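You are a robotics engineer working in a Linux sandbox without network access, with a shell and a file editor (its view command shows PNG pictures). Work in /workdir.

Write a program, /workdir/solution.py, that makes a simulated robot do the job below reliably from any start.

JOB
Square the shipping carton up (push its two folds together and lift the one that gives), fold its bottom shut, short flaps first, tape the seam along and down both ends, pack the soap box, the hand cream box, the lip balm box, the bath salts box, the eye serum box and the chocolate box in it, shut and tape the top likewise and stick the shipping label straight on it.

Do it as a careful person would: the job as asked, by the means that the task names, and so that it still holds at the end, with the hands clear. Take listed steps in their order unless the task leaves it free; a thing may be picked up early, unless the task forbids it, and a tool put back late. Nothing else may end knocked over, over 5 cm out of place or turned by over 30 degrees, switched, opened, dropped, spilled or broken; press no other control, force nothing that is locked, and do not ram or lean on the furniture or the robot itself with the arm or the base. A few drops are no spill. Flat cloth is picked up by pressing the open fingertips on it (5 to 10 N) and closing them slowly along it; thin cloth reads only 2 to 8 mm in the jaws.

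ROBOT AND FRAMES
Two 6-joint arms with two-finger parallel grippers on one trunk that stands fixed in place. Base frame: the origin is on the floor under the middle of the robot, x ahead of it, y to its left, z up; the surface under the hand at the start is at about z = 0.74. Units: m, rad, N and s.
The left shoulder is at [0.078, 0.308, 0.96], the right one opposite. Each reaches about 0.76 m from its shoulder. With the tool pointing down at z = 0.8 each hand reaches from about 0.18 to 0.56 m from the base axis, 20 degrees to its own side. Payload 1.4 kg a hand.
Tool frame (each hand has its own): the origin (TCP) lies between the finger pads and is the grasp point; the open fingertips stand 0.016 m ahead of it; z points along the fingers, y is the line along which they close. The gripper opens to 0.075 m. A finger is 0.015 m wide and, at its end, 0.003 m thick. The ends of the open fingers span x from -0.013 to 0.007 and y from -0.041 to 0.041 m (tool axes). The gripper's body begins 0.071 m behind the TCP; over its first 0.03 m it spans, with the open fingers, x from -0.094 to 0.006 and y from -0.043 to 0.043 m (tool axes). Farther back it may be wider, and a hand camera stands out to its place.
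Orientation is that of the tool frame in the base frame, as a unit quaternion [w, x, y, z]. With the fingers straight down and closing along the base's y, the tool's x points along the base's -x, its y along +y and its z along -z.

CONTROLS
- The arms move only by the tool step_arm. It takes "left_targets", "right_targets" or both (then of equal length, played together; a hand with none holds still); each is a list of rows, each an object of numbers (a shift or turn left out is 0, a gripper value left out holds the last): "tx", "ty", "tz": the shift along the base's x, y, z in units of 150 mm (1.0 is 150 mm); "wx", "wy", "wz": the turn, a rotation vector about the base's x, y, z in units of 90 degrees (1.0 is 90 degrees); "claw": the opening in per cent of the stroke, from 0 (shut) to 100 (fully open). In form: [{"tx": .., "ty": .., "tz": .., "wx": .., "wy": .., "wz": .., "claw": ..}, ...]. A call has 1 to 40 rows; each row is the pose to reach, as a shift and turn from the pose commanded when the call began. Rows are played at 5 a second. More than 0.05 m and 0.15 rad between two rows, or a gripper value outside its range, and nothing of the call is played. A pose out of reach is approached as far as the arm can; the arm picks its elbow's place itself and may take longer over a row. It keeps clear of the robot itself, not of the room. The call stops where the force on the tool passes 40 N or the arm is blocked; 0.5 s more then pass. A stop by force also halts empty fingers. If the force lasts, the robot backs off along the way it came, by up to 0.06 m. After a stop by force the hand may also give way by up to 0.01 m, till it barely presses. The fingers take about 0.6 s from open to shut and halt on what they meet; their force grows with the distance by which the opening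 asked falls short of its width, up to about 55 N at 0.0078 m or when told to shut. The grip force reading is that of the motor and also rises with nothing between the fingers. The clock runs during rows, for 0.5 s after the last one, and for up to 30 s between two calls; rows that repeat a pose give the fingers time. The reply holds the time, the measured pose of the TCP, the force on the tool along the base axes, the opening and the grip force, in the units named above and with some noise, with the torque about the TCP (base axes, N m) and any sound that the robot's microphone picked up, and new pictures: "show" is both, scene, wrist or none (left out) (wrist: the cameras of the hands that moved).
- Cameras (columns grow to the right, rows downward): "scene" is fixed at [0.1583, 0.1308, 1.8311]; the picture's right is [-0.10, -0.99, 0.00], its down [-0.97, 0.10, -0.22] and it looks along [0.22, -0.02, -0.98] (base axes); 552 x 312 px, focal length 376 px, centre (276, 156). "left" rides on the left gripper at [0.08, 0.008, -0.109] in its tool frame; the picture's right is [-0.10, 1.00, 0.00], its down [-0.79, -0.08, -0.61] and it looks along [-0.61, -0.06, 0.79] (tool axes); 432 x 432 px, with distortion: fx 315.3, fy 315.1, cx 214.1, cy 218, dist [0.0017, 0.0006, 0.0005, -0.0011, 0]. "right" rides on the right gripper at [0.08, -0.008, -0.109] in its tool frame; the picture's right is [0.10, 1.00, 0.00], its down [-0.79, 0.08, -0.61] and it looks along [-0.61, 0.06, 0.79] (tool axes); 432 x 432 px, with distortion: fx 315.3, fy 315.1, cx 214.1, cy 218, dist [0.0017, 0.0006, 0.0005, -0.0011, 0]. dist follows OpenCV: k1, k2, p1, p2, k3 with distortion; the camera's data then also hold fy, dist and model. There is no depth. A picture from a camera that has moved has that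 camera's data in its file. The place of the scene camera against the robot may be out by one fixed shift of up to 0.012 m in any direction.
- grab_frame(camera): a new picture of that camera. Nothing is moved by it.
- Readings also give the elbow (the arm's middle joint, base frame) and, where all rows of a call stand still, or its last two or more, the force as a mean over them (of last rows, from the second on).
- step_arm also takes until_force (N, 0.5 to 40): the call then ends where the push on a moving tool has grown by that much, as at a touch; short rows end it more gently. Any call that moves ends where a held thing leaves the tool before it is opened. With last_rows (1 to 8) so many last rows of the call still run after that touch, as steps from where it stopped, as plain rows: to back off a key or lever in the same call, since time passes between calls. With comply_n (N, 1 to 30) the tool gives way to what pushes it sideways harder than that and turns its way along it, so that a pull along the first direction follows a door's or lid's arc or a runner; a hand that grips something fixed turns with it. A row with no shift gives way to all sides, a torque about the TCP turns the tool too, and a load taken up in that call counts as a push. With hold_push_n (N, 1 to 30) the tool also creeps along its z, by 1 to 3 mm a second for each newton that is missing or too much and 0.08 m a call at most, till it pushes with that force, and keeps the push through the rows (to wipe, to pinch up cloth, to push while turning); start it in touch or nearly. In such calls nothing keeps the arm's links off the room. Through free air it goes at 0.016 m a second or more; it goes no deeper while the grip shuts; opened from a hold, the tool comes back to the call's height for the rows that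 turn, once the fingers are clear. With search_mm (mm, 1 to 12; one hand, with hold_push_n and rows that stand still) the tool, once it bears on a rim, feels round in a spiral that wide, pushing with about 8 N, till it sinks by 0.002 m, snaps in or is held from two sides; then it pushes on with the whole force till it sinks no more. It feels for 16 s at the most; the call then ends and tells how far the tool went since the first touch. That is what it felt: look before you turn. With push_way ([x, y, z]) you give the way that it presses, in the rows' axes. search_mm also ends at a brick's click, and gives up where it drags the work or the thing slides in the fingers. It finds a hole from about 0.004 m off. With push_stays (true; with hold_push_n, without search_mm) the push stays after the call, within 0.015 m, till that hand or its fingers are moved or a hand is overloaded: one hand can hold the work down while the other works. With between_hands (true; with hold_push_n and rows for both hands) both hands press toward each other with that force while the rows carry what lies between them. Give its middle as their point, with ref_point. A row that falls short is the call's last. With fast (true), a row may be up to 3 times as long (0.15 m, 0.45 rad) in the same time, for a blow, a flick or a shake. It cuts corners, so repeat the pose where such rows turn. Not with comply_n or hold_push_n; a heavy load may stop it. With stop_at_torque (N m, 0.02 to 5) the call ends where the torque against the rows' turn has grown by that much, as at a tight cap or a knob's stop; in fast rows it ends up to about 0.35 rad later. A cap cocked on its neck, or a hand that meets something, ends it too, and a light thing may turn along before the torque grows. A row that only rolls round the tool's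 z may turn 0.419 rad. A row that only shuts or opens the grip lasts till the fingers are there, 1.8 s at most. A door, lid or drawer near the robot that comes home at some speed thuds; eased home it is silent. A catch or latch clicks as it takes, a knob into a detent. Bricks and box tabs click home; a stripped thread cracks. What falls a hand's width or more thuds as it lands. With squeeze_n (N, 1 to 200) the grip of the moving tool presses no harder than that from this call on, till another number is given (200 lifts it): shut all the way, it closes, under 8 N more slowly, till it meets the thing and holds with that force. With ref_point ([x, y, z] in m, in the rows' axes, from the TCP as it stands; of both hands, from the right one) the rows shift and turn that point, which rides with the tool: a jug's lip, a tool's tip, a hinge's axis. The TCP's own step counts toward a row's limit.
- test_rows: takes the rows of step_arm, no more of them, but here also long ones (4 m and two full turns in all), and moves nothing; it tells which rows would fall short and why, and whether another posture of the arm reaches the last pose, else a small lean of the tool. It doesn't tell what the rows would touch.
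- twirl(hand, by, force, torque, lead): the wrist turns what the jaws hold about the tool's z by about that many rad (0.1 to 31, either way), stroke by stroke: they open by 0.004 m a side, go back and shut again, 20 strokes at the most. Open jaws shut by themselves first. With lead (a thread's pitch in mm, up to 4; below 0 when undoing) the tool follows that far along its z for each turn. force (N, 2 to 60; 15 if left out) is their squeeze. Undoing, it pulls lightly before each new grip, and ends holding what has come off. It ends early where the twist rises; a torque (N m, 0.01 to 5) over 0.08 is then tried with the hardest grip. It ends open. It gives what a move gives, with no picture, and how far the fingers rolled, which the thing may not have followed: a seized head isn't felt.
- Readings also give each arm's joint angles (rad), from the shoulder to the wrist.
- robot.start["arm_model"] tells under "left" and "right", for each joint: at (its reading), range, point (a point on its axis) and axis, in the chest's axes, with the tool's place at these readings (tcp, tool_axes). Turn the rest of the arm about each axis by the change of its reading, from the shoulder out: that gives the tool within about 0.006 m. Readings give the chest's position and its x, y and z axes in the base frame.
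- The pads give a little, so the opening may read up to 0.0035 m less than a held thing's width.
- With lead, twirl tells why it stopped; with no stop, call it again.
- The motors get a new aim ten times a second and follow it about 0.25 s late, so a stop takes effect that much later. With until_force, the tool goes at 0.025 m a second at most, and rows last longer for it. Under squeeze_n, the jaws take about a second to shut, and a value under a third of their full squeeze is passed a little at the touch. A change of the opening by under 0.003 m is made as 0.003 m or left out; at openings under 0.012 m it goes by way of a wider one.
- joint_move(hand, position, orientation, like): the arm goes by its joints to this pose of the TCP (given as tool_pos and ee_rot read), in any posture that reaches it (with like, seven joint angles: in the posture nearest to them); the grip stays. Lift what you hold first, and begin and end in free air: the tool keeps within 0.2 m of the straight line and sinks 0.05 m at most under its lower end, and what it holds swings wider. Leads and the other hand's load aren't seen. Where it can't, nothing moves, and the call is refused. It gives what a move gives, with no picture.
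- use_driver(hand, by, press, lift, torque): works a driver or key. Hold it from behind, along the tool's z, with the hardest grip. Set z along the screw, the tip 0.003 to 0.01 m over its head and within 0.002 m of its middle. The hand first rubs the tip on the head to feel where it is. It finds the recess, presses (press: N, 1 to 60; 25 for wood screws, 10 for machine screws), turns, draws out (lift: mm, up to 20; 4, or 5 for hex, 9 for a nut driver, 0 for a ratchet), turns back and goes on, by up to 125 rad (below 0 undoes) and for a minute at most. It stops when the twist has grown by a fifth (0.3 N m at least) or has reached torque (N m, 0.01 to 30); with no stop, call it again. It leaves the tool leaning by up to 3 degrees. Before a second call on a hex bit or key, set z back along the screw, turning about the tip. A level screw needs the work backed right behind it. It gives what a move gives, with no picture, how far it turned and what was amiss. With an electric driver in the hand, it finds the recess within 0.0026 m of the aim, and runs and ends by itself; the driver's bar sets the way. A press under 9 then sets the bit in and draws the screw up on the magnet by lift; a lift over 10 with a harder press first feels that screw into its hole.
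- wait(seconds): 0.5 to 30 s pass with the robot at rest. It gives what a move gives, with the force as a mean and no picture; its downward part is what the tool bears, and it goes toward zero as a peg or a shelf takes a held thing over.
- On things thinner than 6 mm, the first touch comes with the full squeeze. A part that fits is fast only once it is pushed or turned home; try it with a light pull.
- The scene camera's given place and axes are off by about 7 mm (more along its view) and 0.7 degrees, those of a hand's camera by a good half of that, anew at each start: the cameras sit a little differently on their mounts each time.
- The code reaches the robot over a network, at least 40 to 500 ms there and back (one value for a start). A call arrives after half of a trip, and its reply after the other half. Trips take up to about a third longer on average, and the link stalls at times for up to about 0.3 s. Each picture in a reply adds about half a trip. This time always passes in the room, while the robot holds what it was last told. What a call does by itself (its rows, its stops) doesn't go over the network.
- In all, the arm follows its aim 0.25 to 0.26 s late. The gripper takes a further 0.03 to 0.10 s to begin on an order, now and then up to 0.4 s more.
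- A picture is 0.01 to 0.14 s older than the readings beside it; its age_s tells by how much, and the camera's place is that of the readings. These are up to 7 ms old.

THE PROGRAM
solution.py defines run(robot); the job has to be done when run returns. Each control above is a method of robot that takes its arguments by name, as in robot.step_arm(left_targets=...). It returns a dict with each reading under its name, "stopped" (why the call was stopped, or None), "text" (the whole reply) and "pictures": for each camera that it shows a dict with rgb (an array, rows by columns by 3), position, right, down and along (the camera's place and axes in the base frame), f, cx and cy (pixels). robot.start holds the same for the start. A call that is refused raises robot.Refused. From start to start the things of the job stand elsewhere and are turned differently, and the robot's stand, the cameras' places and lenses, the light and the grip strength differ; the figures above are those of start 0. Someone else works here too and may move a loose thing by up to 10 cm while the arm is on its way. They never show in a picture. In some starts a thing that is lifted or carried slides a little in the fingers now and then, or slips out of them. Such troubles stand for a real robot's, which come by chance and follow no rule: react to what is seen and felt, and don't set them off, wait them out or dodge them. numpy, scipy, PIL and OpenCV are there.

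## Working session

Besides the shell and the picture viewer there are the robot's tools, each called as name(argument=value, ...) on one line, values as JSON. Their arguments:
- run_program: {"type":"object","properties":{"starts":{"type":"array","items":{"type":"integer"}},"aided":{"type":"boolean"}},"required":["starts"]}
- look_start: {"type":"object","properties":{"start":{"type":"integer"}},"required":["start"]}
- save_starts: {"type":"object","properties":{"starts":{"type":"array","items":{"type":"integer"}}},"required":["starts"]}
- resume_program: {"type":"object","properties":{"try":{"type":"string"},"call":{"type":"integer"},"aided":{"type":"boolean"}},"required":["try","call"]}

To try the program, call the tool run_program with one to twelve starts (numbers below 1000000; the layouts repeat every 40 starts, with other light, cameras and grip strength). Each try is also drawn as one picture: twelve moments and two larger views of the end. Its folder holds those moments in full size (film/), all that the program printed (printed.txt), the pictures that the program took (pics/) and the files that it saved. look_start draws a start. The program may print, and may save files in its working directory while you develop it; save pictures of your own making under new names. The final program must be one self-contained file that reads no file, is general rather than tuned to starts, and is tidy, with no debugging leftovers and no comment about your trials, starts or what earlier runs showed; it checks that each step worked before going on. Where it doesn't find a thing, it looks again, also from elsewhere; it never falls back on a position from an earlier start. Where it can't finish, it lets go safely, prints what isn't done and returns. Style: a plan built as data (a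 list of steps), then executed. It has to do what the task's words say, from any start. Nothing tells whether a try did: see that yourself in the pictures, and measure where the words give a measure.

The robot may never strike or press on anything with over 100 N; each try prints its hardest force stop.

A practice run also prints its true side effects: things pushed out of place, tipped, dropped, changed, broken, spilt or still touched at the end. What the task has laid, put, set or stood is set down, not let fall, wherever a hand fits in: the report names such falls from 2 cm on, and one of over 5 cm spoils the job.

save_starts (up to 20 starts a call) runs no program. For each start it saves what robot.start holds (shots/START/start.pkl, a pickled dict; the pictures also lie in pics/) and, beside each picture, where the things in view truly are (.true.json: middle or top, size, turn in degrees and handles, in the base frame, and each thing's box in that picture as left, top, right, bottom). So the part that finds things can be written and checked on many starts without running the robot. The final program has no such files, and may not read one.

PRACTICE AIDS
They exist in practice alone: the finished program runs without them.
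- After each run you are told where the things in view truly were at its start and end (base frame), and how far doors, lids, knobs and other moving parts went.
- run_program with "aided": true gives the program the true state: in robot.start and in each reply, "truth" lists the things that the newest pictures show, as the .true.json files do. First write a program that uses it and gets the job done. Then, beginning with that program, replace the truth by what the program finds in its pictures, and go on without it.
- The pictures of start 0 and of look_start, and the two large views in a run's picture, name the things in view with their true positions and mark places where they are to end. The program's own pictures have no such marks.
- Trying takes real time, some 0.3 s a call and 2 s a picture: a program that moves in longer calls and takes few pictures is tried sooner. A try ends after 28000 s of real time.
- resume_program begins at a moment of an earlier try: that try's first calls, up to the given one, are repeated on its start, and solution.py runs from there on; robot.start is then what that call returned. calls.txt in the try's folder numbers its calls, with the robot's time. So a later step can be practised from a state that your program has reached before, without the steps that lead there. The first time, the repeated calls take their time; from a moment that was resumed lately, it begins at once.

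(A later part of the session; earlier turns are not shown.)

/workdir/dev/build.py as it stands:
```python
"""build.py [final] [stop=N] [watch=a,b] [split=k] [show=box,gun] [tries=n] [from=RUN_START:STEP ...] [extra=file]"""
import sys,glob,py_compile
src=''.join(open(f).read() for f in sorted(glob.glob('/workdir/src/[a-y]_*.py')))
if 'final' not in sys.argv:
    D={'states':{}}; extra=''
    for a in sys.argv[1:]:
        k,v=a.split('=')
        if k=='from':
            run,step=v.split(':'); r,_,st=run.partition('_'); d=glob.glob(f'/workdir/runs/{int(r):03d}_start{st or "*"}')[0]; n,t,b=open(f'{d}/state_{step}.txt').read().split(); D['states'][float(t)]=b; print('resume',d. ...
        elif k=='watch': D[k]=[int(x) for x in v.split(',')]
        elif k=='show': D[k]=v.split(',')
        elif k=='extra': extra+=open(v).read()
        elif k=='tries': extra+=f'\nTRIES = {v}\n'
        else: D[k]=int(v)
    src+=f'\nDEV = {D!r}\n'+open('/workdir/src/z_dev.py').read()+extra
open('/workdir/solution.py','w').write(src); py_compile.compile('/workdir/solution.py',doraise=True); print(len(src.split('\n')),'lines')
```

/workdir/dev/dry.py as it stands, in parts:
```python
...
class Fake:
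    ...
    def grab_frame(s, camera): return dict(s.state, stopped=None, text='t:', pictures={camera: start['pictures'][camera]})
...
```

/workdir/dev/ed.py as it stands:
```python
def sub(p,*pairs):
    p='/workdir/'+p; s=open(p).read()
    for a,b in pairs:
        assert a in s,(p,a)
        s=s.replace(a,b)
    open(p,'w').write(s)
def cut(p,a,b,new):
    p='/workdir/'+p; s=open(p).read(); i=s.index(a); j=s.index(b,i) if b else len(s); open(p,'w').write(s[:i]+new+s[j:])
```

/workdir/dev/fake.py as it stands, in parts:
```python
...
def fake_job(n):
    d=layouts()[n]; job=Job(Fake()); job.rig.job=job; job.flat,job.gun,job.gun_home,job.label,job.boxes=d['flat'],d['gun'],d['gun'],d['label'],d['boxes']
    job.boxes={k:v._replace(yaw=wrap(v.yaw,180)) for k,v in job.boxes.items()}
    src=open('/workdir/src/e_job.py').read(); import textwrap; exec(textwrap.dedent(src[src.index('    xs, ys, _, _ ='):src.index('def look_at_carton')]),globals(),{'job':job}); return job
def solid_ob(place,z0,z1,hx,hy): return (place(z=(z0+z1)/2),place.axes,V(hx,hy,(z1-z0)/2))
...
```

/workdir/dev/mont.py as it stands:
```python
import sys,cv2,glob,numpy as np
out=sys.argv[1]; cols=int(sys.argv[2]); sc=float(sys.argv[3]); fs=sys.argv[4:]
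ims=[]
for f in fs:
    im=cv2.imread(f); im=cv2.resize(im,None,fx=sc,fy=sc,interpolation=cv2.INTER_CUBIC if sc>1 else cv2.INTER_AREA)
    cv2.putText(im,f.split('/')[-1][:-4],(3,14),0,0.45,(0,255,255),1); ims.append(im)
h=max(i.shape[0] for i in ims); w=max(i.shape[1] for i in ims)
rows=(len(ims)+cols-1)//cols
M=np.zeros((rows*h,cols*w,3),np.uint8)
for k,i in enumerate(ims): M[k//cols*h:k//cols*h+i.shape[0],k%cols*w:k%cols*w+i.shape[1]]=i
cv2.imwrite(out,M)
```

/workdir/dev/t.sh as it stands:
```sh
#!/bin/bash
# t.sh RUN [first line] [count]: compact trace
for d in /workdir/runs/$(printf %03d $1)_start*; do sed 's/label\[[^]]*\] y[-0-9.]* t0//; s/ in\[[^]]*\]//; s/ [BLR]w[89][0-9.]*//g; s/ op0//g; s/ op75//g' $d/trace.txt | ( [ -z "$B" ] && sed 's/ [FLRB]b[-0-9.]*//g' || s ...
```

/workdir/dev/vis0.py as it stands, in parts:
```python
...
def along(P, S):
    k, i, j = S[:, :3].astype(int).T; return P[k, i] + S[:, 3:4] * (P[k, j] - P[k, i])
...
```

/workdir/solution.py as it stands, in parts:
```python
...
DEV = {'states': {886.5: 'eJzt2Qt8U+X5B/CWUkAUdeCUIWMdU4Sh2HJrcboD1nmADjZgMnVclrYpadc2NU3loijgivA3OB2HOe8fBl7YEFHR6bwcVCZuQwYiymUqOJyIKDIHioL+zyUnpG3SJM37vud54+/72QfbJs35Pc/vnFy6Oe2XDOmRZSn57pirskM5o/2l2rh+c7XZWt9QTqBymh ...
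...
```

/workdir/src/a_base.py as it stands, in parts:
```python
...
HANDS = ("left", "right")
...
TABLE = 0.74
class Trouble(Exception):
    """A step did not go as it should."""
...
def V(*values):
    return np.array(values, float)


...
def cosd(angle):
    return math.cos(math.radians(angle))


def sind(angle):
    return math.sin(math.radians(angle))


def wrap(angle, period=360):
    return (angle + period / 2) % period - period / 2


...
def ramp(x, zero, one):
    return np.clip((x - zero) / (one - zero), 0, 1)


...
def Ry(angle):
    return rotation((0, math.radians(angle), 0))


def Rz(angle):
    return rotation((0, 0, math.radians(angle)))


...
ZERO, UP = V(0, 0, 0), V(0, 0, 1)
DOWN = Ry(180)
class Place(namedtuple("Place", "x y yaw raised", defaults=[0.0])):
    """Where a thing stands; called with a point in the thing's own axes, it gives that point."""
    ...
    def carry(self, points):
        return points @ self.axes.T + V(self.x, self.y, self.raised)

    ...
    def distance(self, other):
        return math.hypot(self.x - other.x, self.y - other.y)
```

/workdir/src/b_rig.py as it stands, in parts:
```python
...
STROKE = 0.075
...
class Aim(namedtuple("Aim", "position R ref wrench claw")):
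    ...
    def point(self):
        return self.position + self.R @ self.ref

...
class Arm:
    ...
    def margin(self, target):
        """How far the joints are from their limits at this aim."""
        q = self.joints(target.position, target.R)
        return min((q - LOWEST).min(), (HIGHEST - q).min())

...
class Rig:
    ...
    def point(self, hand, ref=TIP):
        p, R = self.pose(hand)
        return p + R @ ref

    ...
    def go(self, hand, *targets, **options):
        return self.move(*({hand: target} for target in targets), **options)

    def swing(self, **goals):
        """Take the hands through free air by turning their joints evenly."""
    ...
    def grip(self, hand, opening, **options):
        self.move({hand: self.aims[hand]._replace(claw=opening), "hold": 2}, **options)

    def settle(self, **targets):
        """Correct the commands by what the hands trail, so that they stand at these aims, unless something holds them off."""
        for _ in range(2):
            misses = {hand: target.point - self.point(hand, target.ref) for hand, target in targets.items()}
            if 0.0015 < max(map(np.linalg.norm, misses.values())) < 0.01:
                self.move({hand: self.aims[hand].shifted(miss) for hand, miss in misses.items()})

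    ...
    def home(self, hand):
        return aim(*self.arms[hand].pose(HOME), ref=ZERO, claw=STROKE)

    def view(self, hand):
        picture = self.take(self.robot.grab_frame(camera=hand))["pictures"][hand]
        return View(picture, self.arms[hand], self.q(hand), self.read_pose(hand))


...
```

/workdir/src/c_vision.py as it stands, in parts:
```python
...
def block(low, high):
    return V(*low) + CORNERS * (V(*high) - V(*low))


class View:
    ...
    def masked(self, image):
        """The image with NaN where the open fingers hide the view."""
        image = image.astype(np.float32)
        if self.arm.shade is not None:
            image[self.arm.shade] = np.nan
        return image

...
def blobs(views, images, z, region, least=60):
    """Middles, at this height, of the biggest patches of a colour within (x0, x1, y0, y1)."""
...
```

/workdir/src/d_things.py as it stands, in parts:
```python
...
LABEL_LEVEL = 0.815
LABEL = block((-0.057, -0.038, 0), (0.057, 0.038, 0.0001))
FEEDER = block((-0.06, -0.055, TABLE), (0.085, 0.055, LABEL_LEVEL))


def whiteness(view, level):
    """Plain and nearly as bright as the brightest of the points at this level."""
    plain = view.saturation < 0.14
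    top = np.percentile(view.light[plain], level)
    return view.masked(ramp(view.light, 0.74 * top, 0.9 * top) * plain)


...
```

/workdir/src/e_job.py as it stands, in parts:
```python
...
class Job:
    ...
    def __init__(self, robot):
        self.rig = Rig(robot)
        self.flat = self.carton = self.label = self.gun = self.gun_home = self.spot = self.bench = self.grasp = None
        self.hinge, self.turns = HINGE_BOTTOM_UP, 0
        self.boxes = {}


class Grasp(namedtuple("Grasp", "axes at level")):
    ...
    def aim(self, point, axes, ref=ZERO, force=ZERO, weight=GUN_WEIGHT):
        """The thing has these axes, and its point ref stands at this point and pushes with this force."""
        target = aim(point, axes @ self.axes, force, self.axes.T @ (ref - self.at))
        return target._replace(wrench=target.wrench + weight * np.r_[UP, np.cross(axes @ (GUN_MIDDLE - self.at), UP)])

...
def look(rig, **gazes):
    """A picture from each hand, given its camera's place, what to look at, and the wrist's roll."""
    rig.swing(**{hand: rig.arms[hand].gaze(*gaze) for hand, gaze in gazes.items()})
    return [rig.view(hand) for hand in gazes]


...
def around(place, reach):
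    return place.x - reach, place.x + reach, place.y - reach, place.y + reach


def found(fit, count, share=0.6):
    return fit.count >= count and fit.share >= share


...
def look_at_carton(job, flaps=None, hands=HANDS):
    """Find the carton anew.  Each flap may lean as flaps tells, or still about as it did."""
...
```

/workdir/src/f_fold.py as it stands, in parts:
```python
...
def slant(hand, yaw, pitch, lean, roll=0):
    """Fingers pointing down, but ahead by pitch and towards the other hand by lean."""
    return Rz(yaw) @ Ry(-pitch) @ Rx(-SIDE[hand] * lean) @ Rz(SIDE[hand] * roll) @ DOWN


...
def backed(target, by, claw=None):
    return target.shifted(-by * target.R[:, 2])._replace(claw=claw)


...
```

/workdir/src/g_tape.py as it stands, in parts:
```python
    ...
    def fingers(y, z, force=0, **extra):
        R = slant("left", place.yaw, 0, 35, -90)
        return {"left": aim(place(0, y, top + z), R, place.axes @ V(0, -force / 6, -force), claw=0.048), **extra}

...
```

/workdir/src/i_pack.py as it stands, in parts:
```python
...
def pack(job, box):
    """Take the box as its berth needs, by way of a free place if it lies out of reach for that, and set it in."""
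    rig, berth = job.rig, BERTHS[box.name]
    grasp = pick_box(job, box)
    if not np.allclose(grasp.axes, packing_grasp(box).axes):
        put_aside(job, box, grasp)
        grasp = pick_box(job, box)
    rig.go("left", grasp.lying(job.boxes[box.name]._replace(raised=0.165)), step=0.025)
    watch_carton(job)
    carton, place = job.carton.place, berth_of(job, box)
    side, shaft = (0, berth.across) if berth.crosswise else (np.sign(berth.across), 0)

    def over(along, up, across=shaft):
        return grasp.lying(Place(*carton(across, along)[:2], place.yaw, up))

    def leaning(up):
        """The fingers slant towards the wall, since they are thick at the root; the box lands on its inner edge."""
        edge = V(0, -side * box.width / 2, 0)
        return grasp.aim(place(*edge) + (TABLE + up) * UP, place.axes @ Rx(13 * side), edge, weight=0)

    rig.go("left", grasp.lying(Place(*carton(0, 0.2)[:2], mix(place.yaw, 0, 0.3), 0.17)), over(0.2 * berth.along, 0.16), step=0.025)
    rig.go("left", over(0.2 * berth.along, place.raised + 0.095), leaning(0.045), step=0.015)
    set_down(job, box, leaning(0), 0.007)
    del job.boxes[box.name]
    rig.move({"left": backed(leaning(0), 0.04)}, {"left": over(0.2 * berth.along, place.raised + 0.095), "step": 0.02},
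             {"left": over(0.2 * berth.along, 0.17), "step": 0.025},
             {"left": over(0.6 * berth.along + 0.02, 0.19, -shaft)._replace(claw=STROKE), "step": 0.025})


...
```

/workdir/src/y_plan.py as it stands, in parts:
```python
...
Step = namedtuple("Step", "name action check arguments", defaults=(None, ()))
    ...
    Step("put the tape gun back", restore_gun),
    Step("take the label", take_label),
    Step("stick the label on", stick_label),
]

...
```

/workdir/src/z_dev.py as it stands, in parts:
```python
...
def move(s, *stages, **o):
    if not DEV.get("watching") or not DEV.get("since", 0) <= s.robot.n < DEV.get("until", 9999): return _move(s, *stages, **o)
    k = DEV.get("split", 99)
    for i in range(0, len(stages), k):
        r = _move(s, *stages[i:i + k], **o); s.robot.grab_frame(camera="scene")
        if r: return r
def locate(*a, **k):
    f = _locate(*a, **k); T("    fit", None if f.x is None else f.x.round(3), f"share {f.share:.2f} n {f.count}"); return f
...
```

View /tmp/m.png

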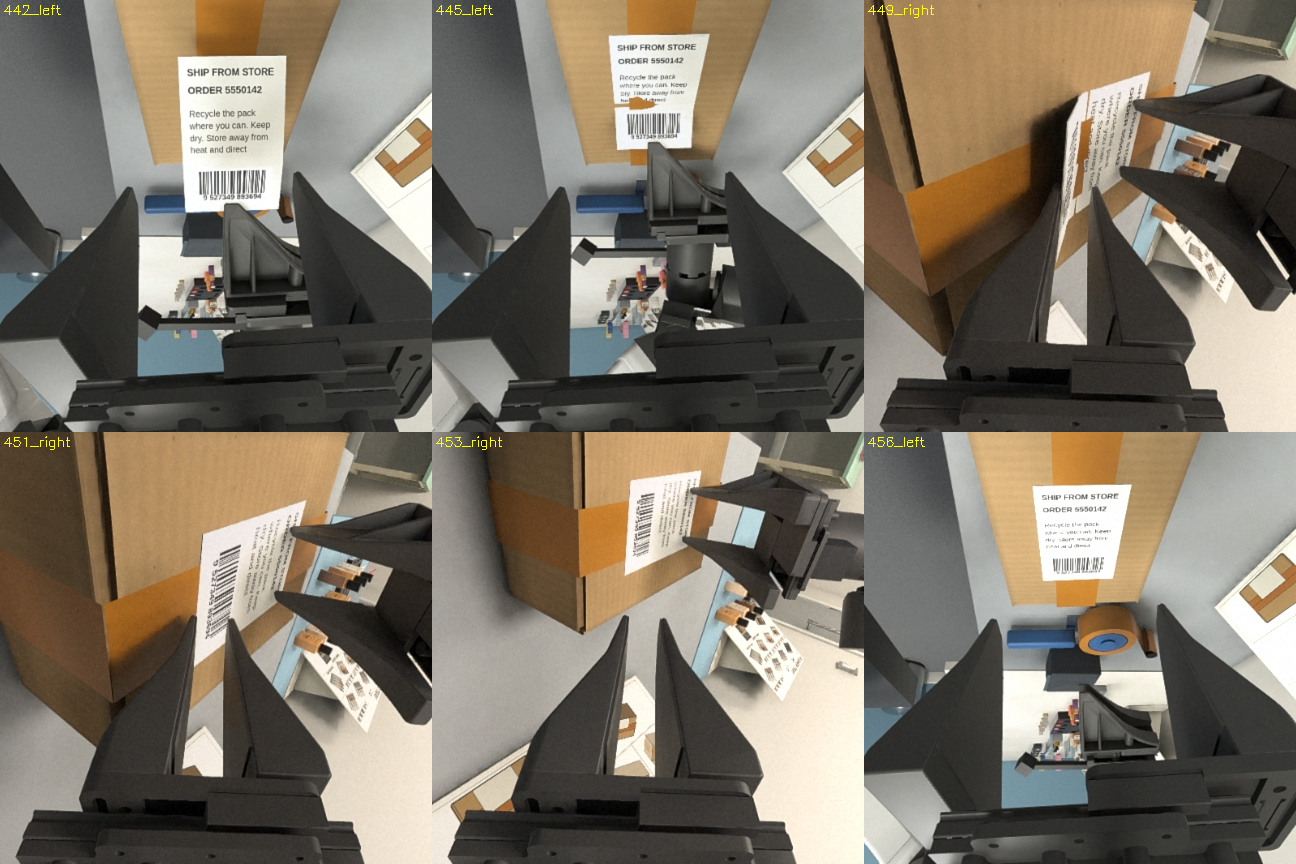

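```bash
cd /workdir
cat > src/j_label.py <<'E'


# ---------------------------------------------------------------- the label

LABEL_HALF, PINCH_DEPTH, LAYING_TILT = 0.057, 0.016, 35
Hold = namedtuple("Hold", "depth aside twist slope")


def label_pinch(place, tilt, x, z, claw=None, y=0):
    """The right fingers point along the label, down by tilt, and close across its thickness."""
    return aim(place(x, y, z), place.axes @ Ry(tilt - 90) @ Rz(-90) @ DOWN, claw=claw)


def label_place(job):
    return job.carton.place._replace(yaw=job.carton.place.yaw + 90)


def look_at_label(job):
    views, old = [], job.label
    for back, aside, height in ((0.14, 0.03, 0.27), (0.2, -0.05, 0.33), (0.16, 0.1, 0.4)):
        target = old(z=LABEL_LEVEL)
        views += look(job.rig, right=(target + V(-back, aside, height), target))
        fit = find_label(views, around(old, 0.2))
        if found(fit, 60):
            job.label = Place(*fit.x)
            return
    raise Trouble("the label is not to be seen")


def take_label(job):
    """Lift the end that stands out from the feeder on one finger, held as flat as the arm allows, pinch it and peel."""
    look_at_carton(job)
    look_at_label(job)
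    rig, place = job.rig, job.label

    def gape(tilt):
        return min(0.007 + (PINCH_DEPTH * sind(tilt) + 0.008) / cosd(tilt), STROKE)

    def under(tilt, lift=0, ahead=0, up=0, share=1):
        """The lower finger has come this far past touching the label's end, with this share of the gape left."""
        off = share * gape(tilt) / 2 + lift
        x, z = PINCH_DEPTH * cosd(tilt) + off * sind(tilt), off * cosd(tilt) - PINCH_DEPTH * sind(tilt)
        return label_pinch(place, tilt, x + ahead - LABEL_HALF, z + up + LABEL_LEVEL, share * gape(tilt))

    def fits(tilt):
        target, half = under(tilt, -0.007), max(gape(tilt) / 2 + 0.02, 0.043)
        corners = block((-0.094, -half, -0.071), (0.006, half, -0.1)) @ target.R.T + target.position
        return rig.arms["right"].margin(target) > 0.03 and not ((corners[:, 0] < 0.183) & (corners[:, 2] < 0.892)).any()

    tilt = next(filter(fits, range(DEV.get("tilt", 44), 70, 3)), 70)
    below = under(tilt, -0.007)
    rig.swing(right=backed(below, 0.08, below.claw))
    rig.go("right", backed(below, 0.025))
    rig.settle(right=backed(below, 0.025))
    rig.go("right", below, under(tilt, 0.003), under(tilt, 0.003, 0.003, 0.012), step=0.005)
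    DEV["peek"](job)
    rig.move({"right": under(tilt, 0.003, 0.005, 0.018, 0.4), "hold": 1}, {"right": under(tilt, 0.003, 0.006, 0.024, 0), "hold": 4})
    DEV["peek"](job)
    rig.go("right", under(tilt, 0, 0.014, 0.055, 0), under(tilt, 0, 0.02, 0.16, 0))


def holds_label(job):
    """Bring the label over the carton, and see with the left camera how it lies in the fingers."""
    rig, place = job.rig, label_place(job)
    target, middle = label_pinch(place, LAYING_TILT, -0.012, job.hinge + 0.11), place(z=job.hinge + 0.03)
    rig.swing(right=target)
    views = look(rig, left=(middle + V(-0.06, 0.2, 0.2), middle, -50))
    tip = rig.point("right")

    def solids(x):
        depth, aside, twist, slope = x
        return (LABEL + V(LABEL_HALF - depth, aside, 0))[None] @ (place.axes @ Ry(slope) @ Rz(twist)).T + tip

    usual = V(PINCH_DEPTH, 0, 0, LAYING_TILT + 12)
    fit = locate(views, [label_image(view) for view in views], solids, [usual], (0.004, 0.004, 3, 0), (0.01, 0.01, 10, 5))
    if not found(fit, 60):
        rig.grip("right", STROKE)
        return False
    job.hold = Hold(*fit.x)
    return True


def on_label(job, x, up, force=0, gape=0.048, **extra):
    """The left fingertips stand side by side on the label."""
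    R = slant("left", job.carton.place.yaw, 0, 35, -90)
    return {"left": aim(label_place(job)(x, 0, job.hinge + 0.004 + up), R, -force * UP, claw=gape), **extra}


def lay_label(job):
    """Set the label's free end on the carton, lay the rest down, and draw the finger out while the left hand holds it."""
    rig, hold = job.rig, job.hold
    place, free = label_place(job), 2 * LABEL_HALF - hold.depth
    place = place._replace(yaw=place.yaw - hold.twist)

    def held(slope, up=0, back=0):
        return label_pinch(place, LAYING_TILT, LABEL_HALF - free * cosd(slope) - back,
                           job.hinge + 0.002 + free * sind(slope) + up, y=-hold.aside)

    rig.go("right", held(hold.slope, 0.015))
    rig.settle(right=held(hold.slope, 0.015))
    rig.go("right", *(held(slope) for slope in np.linspace(hold.slope, 7, 5)), step=0.006)
    rig.swing(**on_label(job, 0.06, 0.07))
    rig.move(on_label(job, 0.025, 0.02), on_label(job, 0.025, 0, step=0.006), on_label(job, 0.025, 0, 8, hold=2))
    rig.grip("right", 0.014)
    rig.move({"right": held(7, 0, 0.03), "step": 0.005}, {"right": held(7, 0.08, 0.12), "step": 0.02})
    rig.move(on_label(job, 0.025, 0), on_label(job, 0.025, 0.025))


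def smooth_label(job):
    job.rig.swing(**on_label(job, 0, 0.03), right=job.rig.home("right"))
    for gape in (0.052, 0.02):
        job.rig.move(on_label(job, -0.05, 0.02, 0, gape), on_label(job, -0.05, 0, 0, gape, step=0.006),
                     on_label(job, -0.05, 0, 6, gape, hold=1), on_label(job, 0.05, 0, 6, gape, hold=2),
                     on_label(job, 0.05, 0, 0, gape), on_label(job, 0.05, 0.025, 0, gape))
    job.rig.move(on_label(job, 0.08, 0.08), step=0.025)


def is_labelled(job):
    views = look_at_carton(job)
    fit = find_label(views, around(job.carton.place, 0.1), job.hinge + 0.002, label_place(job).yaw)
    return found(fit, 60) and Place(*fit.x).distance(job.carton.place) < 0.03 and abs(wrap(fit.x[2] - label_place(job).yaw, 180)) < 6


def stand_clear(job):
    job.rig.swing(**{hand: job.rig.home(hand) for hand in HANDS})
E
python3 - <<'E'
exec(open('dev/ed.py').read())
sub('src/y_plan.py',('''    Step("take the label", take_label),
    Step("stick the label on", stick_label),
''','''    Step("take the label", take_label, holds_label),
    Step("lay the label on the carton", lay_label),
    Step("smooth the label down", smooth_label, is_labelled),
    Step("take the hands away", stand_clear),
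'''))
sub('src/e_job.py',('self.bench = self.grasp = None','self.bench = self.grasp = self.hold = None'))
s=open('src/d_things.py').read(); i=s.index('def whiteness')
s=s[:i]+'''def label_image(view):
    """What is plain and nearly as bright as the brightest, with the print filled in."""
    plain = view.saturation < 0.14
    top = np.percentile(view.light[plain], 99)
    white = np.nan_to_num(view.masked(ramp(view.light, 0.74 * top, 0.9 * top) * plain))
    return view.masked(cv2.morphologyEx(white, cv2.MORPH_CLOSE, np.ones((9, 9))))


def find_label(views, region, z=LABEL_LEVEL, yaw=0):
    images = [label_image(view) for view in views]
    seeds = [(x, y, yaw + turn) for x, y in blobs(views, images, z, region, 500) for turn in range(-60, 61, 15)]
    solid = LABEL[None] + z * UP
    return locate(views, images, lambda x: Place(*x).carry(solid), seeds, (0.01, 0.01, 6), (0.02, 0.02, 20))


'''
s=s.replace('FEEDER = block((-0.06, -0.055, TABLE), (0.085, 0.055, LABEL_LEVEL))','FEEDER = block((-0.06, -0.058, TABLE), (0.085, 0.058, LABEL_LEVEL))')
open('src/d_things.py','w').write(s)
E
grep -n whiteness src/*.py
cat > /tmp/x.py <<'E'
DEV["show"] = ["shipping label"]; DEV["tilt"] = 65
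def _p(job): job.rig.robot.grab_frame(camera="right")
DEV["peek"] = _p
def _b(job): job.carton = job.carton._replace(flaps=(90,) * 4)
DEV["before"] = _b
E
python3 dev/build.py from=88:33 shift=-2 tries=1 extra=/tmp/x.py
```

```text
resume 088_start13 call 369
1880 lines
```

resume_program(try="088_start13", call=369, aided=true)

```text
start 13: the program ran to its end; ended at 962 s after 33 calls; force stops 0; side effects: none; picture: runs/092_start13/film.png
truly, at the start (base frame, m): shipping carton middle [0.485, 0.11, 0.742], turned -90.0 degrees; soap box middle [0.39, 0.31, 0.754], turned -86.0 degrees; shipping carton inside top [0.443, 0.11, 0.818], turned -90.0 degrees; hand cream box middle [0.39, 0.405, 0.755], turned -95.0 degrees; lip balm box middle [0.512, 0.31, 0.752], turned -93.0 degrees; bath salts box middle [0.512, 0.405, 0.756], turned -84.0 degrees; eye serum box middle [0.634, 0.31, 0.756], turned -88.0 degrees; chocolate box middle [0.634, 0.405, 0.751], turned -94.0 degrees; shipping label middle [0.47, -0.41, 0.815], turned -90.0 degrees; shipping carton back bottom flap middle [0.399, -0.04, 0.751], turned to 0.0 degrees (shut 90.0, open 0.0); shipping carton front bottom flap middle [0.399, 0.11, 0.742], turned to 0.0 degrees (shut 90.0, open 0.0); shipping carton left bottom flap middle [0.403, 0.145, 0.748], turned to 0.0 degrees (shut 90.0, open 0.0); shipping carton back wall middle [0.485, -0.04, 0.751], turned to 178.0 degrees (shut 90.0, open 0.0); shipping carton left wall middle [0.485, 0.145, 0.748], turned to 2.0 degrees (shut 90.0, open 0.0); shipping carton back top flap middle [0.571, -0.04, 0.751], turned to 0.0 degrees (shut 90.0, open 0.0); shipping carton front top flap middle [0.571, 0.11, 0.742],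 turned to 0.0 degrees (shut 90.0, open 0.0)
truly, at the end (base frame, m): shipping carton middle [0.476, 0.205, 0.79], turned -84.0 degrees; shipping label middle [0.399, 0.2, 0.84], turned 5.0 degrees; shipping carton back top flap middle [0.361, 0.194, 0.838], turned to 90.1 degrees (shut 90.0, open 0.0); shipping carton back wall middle [0.323, 0.191, 0.79], turned to 90.0 degrees (shut 90.0, open 0.0); shipping carton right top flap middle [0.407, 0.125, 0.834], turned to 90.0 degrees (shut 90.0, open 0.0); shipping carton front top flap middle [0.438, 0.202, 0.838], turned to 90.3 degrees (shut 90.0, open 0.0); shipping carton right wall middle [0.41, 0.087, 0.79], turned to 90.0 degrees (shut 90.0, open 0.0)
truly, parts that move: shipping carton back bottom flap turns from 90 (shut) to 0 (open) degrees: 0 at the start, 0 to 0 on the way, 0 at the end; shipping carton front bottom flap turns from 90 (shut) to 0 (open) degrees: 0 at the start, 0 to 0 on the way, 0 at the end; shipping carton left bottom flap turns from 90 (shut) to 0 (open) degrees: 0 at the start, 0 to 0 on the way, 0 at the end; shipping carton back wall turns from 90 (shut) to 0 (open) degrees: 178 at the start, 90 to 178 on the way, 90 at the end; shipping carton left wall turns from 90 (shut) to 0 (open) degrees: 2 at the start, 2 to 90 on the way, 90 at the end; shipping carton back top flap turns from 90 (shut) to 0 (open) degrees: 0 at the start, 0 to 90.1 on the way, 90.1 at the end; shipping carton front top flap turns from 90 (shut) to 0 (open) degrees: 0 at the start, 0 to 90.3 on the way, 90.3 at the end; shipping carton right wall turns from 90 (shut) to 0 (open) degrees: 90 at the start, 90 to 90 on the way, 90 at the end
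ok 402 962
```

```bash
cd /workdir; dev/t.sh 92 | cut -c1-250 | sed 's/[BFLR]t[0-9.]* *//g'; grep fit runs/092*/trace.txt; python3 dev/mont.py /tmp/m.png 3 1 $(ls runs/092_start13/pics/*t.png | tail -6)
```

```text
==== 31 take the label
[370] t=892 | l [0.281 0.181 1.039] e[-1  0  3] r1 F[0 1 2] | r [ 0.273 -0.056  1.026] e[1 1 0] r1 F[-0  1 -2] 
[371] left t=892 C[0.5, 0.081, 0.79] y-81 t90  
[372] right t=892 C[0.5, 0.081, 0.79] y-81 t90  
[373] t=898 | r [ 0.425 -0.387  0.989] e[1 2 0] r1 F[-3  1 -2] 
[374] right t=898 C[0.5, 0.081, 0.79] y-81 t90  
[375] t=901 | r [ 0.407 -0.411  0.881] e[-1 -0 -2] r1 F[ 1 -1  0] op60 
[376] t=903 | r [ 0.431 -0.413  0.837] e[ 0 -2  4] r0 F[-1  0  1] op60 
[377] t=904 | r [ 0.43  -0.41   0.831] e[ 0 -1  2] r0 F[-0 -1  0] op60 
[378] t=904 | r [ 0.429 -0.411  0.83 ] e[-1 -1 -1] r0 F[-2  1 -1] op60 
[379] t=907 | r [ 0.449 -0.411  0.821] e[-4  0 -5] r1 F[ 1 -1 -0] op60 
[380] right t=907 C[0.5, 0.081, 0.79] y-81 t90  
[381] t=909 | r [ 0.435 -0.413  0.829] e[ 7 -2  3] r2 F[ 1 -0  0] 
[382] right t=909 C[0.5, 0.081, 0.79] y-81 t90  
[383] t=912 | r [ 0.44  -0.412  0.958] e[-1 -1 -3] r1 F[-1  1 -2] 
[384] t=917 | r [0.425 0.056 0.95 ] e[ 1 -4  2] r1 F[-3 -1 -1] 
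[385] t=920 | l [0.388 0.153 1.008] e[-1 -1  1] r0 F[-1  0 -2] 
[386] left t=920 C[0.5, 0.081, 0.79] y-81 t90 label[0.422, 0.079, 0.921] y9.0 t48 
==== 32 lay the label on the carton
[387] t=921 | r [0.425 0.066 0.931] e[ 2 -1  4] r1 F[-1 -0  0] 
[388] t=922 | r [0.423 0.068 0.926] e[ 1 -1  4] r1 F[ 4  0 -0] 
[389] t=925 | r [0.429 0.038 0.853] e[1 2 2] r1 F[-0  1 -0] 
[390] t=926 | l [0.412 0.131 0.915] e[-1 -0  3] r0 F[ 0 -0 -0] op48 
[391] t=930 | l [0.417 0.099 0.841] e[-1  3 -1] r1 F[-1  0  7] op48 
[392] t=931 | r [0.429 0.037 0.853] e[1 1 2] r1 F[0 1 1] op14 
[393] t=934 | r [ 0.445 -0.083  0.929] e[-2 -0 -3] r1 F[-2  0 -1] op14 
[394] t=936 | l [0.416 0.097 0.864] e[-2  0 -3] r0 F[-4  0 -1] op48 
==== 33 smooth the label down
[395] t=940 | l [0.421 0.072 0.874] e[-1  0  2] r0 F[-0  1  0] op48 | r [ 0.185 -0.235  1.063] e[ 2 -2  1] r1 F[0 1 1] 
[396] t=946 | l [0.411 0.119 0.864] e[-3 -2 -3] r1 F[-0  0 -1] op52 
[397] t=953 | l [0.412 0.118 0.863] e[-3 -3 -4] r1 F[-1  0 -1] op20 
[398] t=954 | l [0.409 0.15  0.918] e[-1 -1 -4] r1 F[-0 -0 -0] op48 
[399] t=958 | l [0.284 0.182 1.038] e[ 2 -4  1] r0 F[ 1 -1  2] | r [ 0.271 -0.052  1.027] e[-1 -1  2] r1 F[ 0 -1 -1] 
[400] left t=958 C[0.476, 0.205, 0.79] y-84 t90  
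[401] right t=958 C[0.476, 0.205, 0.79] y-84 t90  
==== 34 take the hands away
[402] t=962 | l [0.181 0.23  1.063] e[ 0 -1 -0] r0 F[-1 -0 -2] | r [ 0.184 -0.233  1.06 ] e[ 1  0 -2] r1 F[-0 -0 -1] 
PRINT ok 402 962
    fit [ 0.422  0.072  8.866  0.107 90.756 90.424 91.557 91.15 ] share 0.81 n 292
    fit [ 0.47  -0.411  0.048] share 0.95 n 75
    fit [ 0.02   0.    -0.059 49.371] share 0.79 n 77
    fit [ 0.396  0.206  5.549 -0.03  91.103 90.245 96.07  92.793] share 0.75 n 189
    fit [ 0.397  0.201 94.846] share 0.99 n 68
```

View /tmp/m.png

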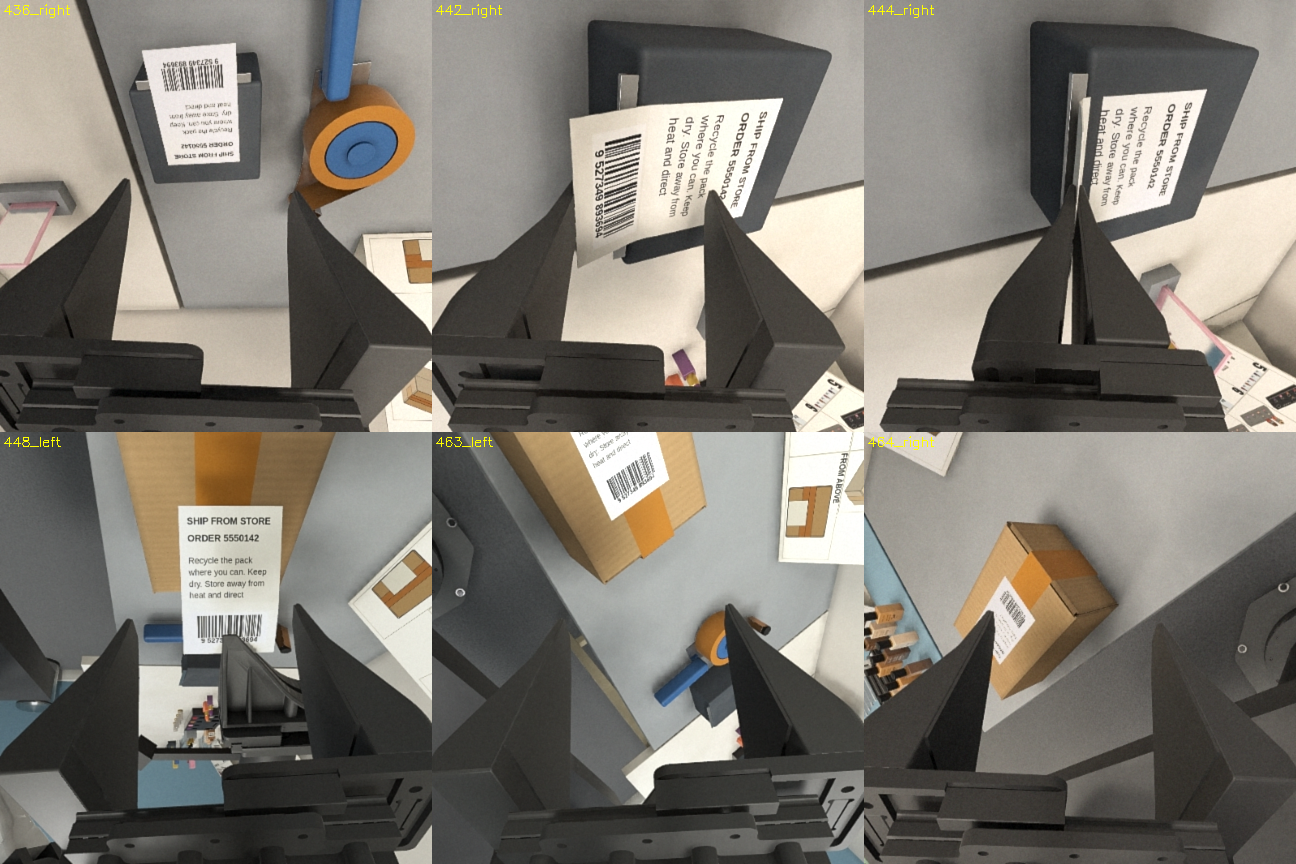

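```bash
cd /workdir
python3 - <<'E'
exec(open('dev/ed.py').read())
s=open('src/j_label.py').read()
s=s.replace('    DEV["peek"](job)\n','').replace('DEV.get("tilt", 44)','44')
i=s.index('def smooth_label'); j=s.index('def is_labelled')
s=s[:i]+'''def press_label(job):
    """Press the label all over, dab by dab: a wipe would drag the carton along."""
    job.rig.swing(**on_label(job, 0.025, 0.03), right=job.rig.home("right"))
    for gape, way in ((0.052, -1), (0.018, 1)):
        job.rig.move(*(on_label(job, way * x, up, force, gape, hold=int(force > 0)) for x in np.linspace(-0.049, 0.049, 8)
                       for up, force in ((0.008, 0), (0, 0), (0, 7), (0.008, 0))))
    job.rig.move(on_label(job, 0.08, 0.08), step=0.025)


'''+s[j:]
open('src/j_label.py','w').write(s)
sub('src/y_plan.py',('Step("smooth the label down", smooth_label,','Step("press the label down", press_label,'))
sub('src/i_pack.py',('    del job.boxes[box.name]\n','    del job.boxes[box.name]\n'))
E
python3 dev/build.py show=box,gun; cat dev/t.sh
```

```text
1871 lines
#!/bin/bash
# t.sh RUN [first line] [count]: compact trace
for d in /workdir/runs/$(printf %03d $1)_start*; do sed 's/label\[[^]]*\] y[-0-9.]* t0//; s/ in\[[^]]*\]//; s/ [BLR]w[89][0-9.]*//g; s/ op0//g; s/ op75//g' $d/trace.txt | ( [ -z "$B" ] && sed 's/ [FLRB]b[-0-9.]*//g' || sed 's/ [FLRB]t[-0-9.]*//g' ) | grep -v "^    fit" | cut -c1-${W:-190} | tail -n +${2:-1} | head -${3:-60}; done
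```

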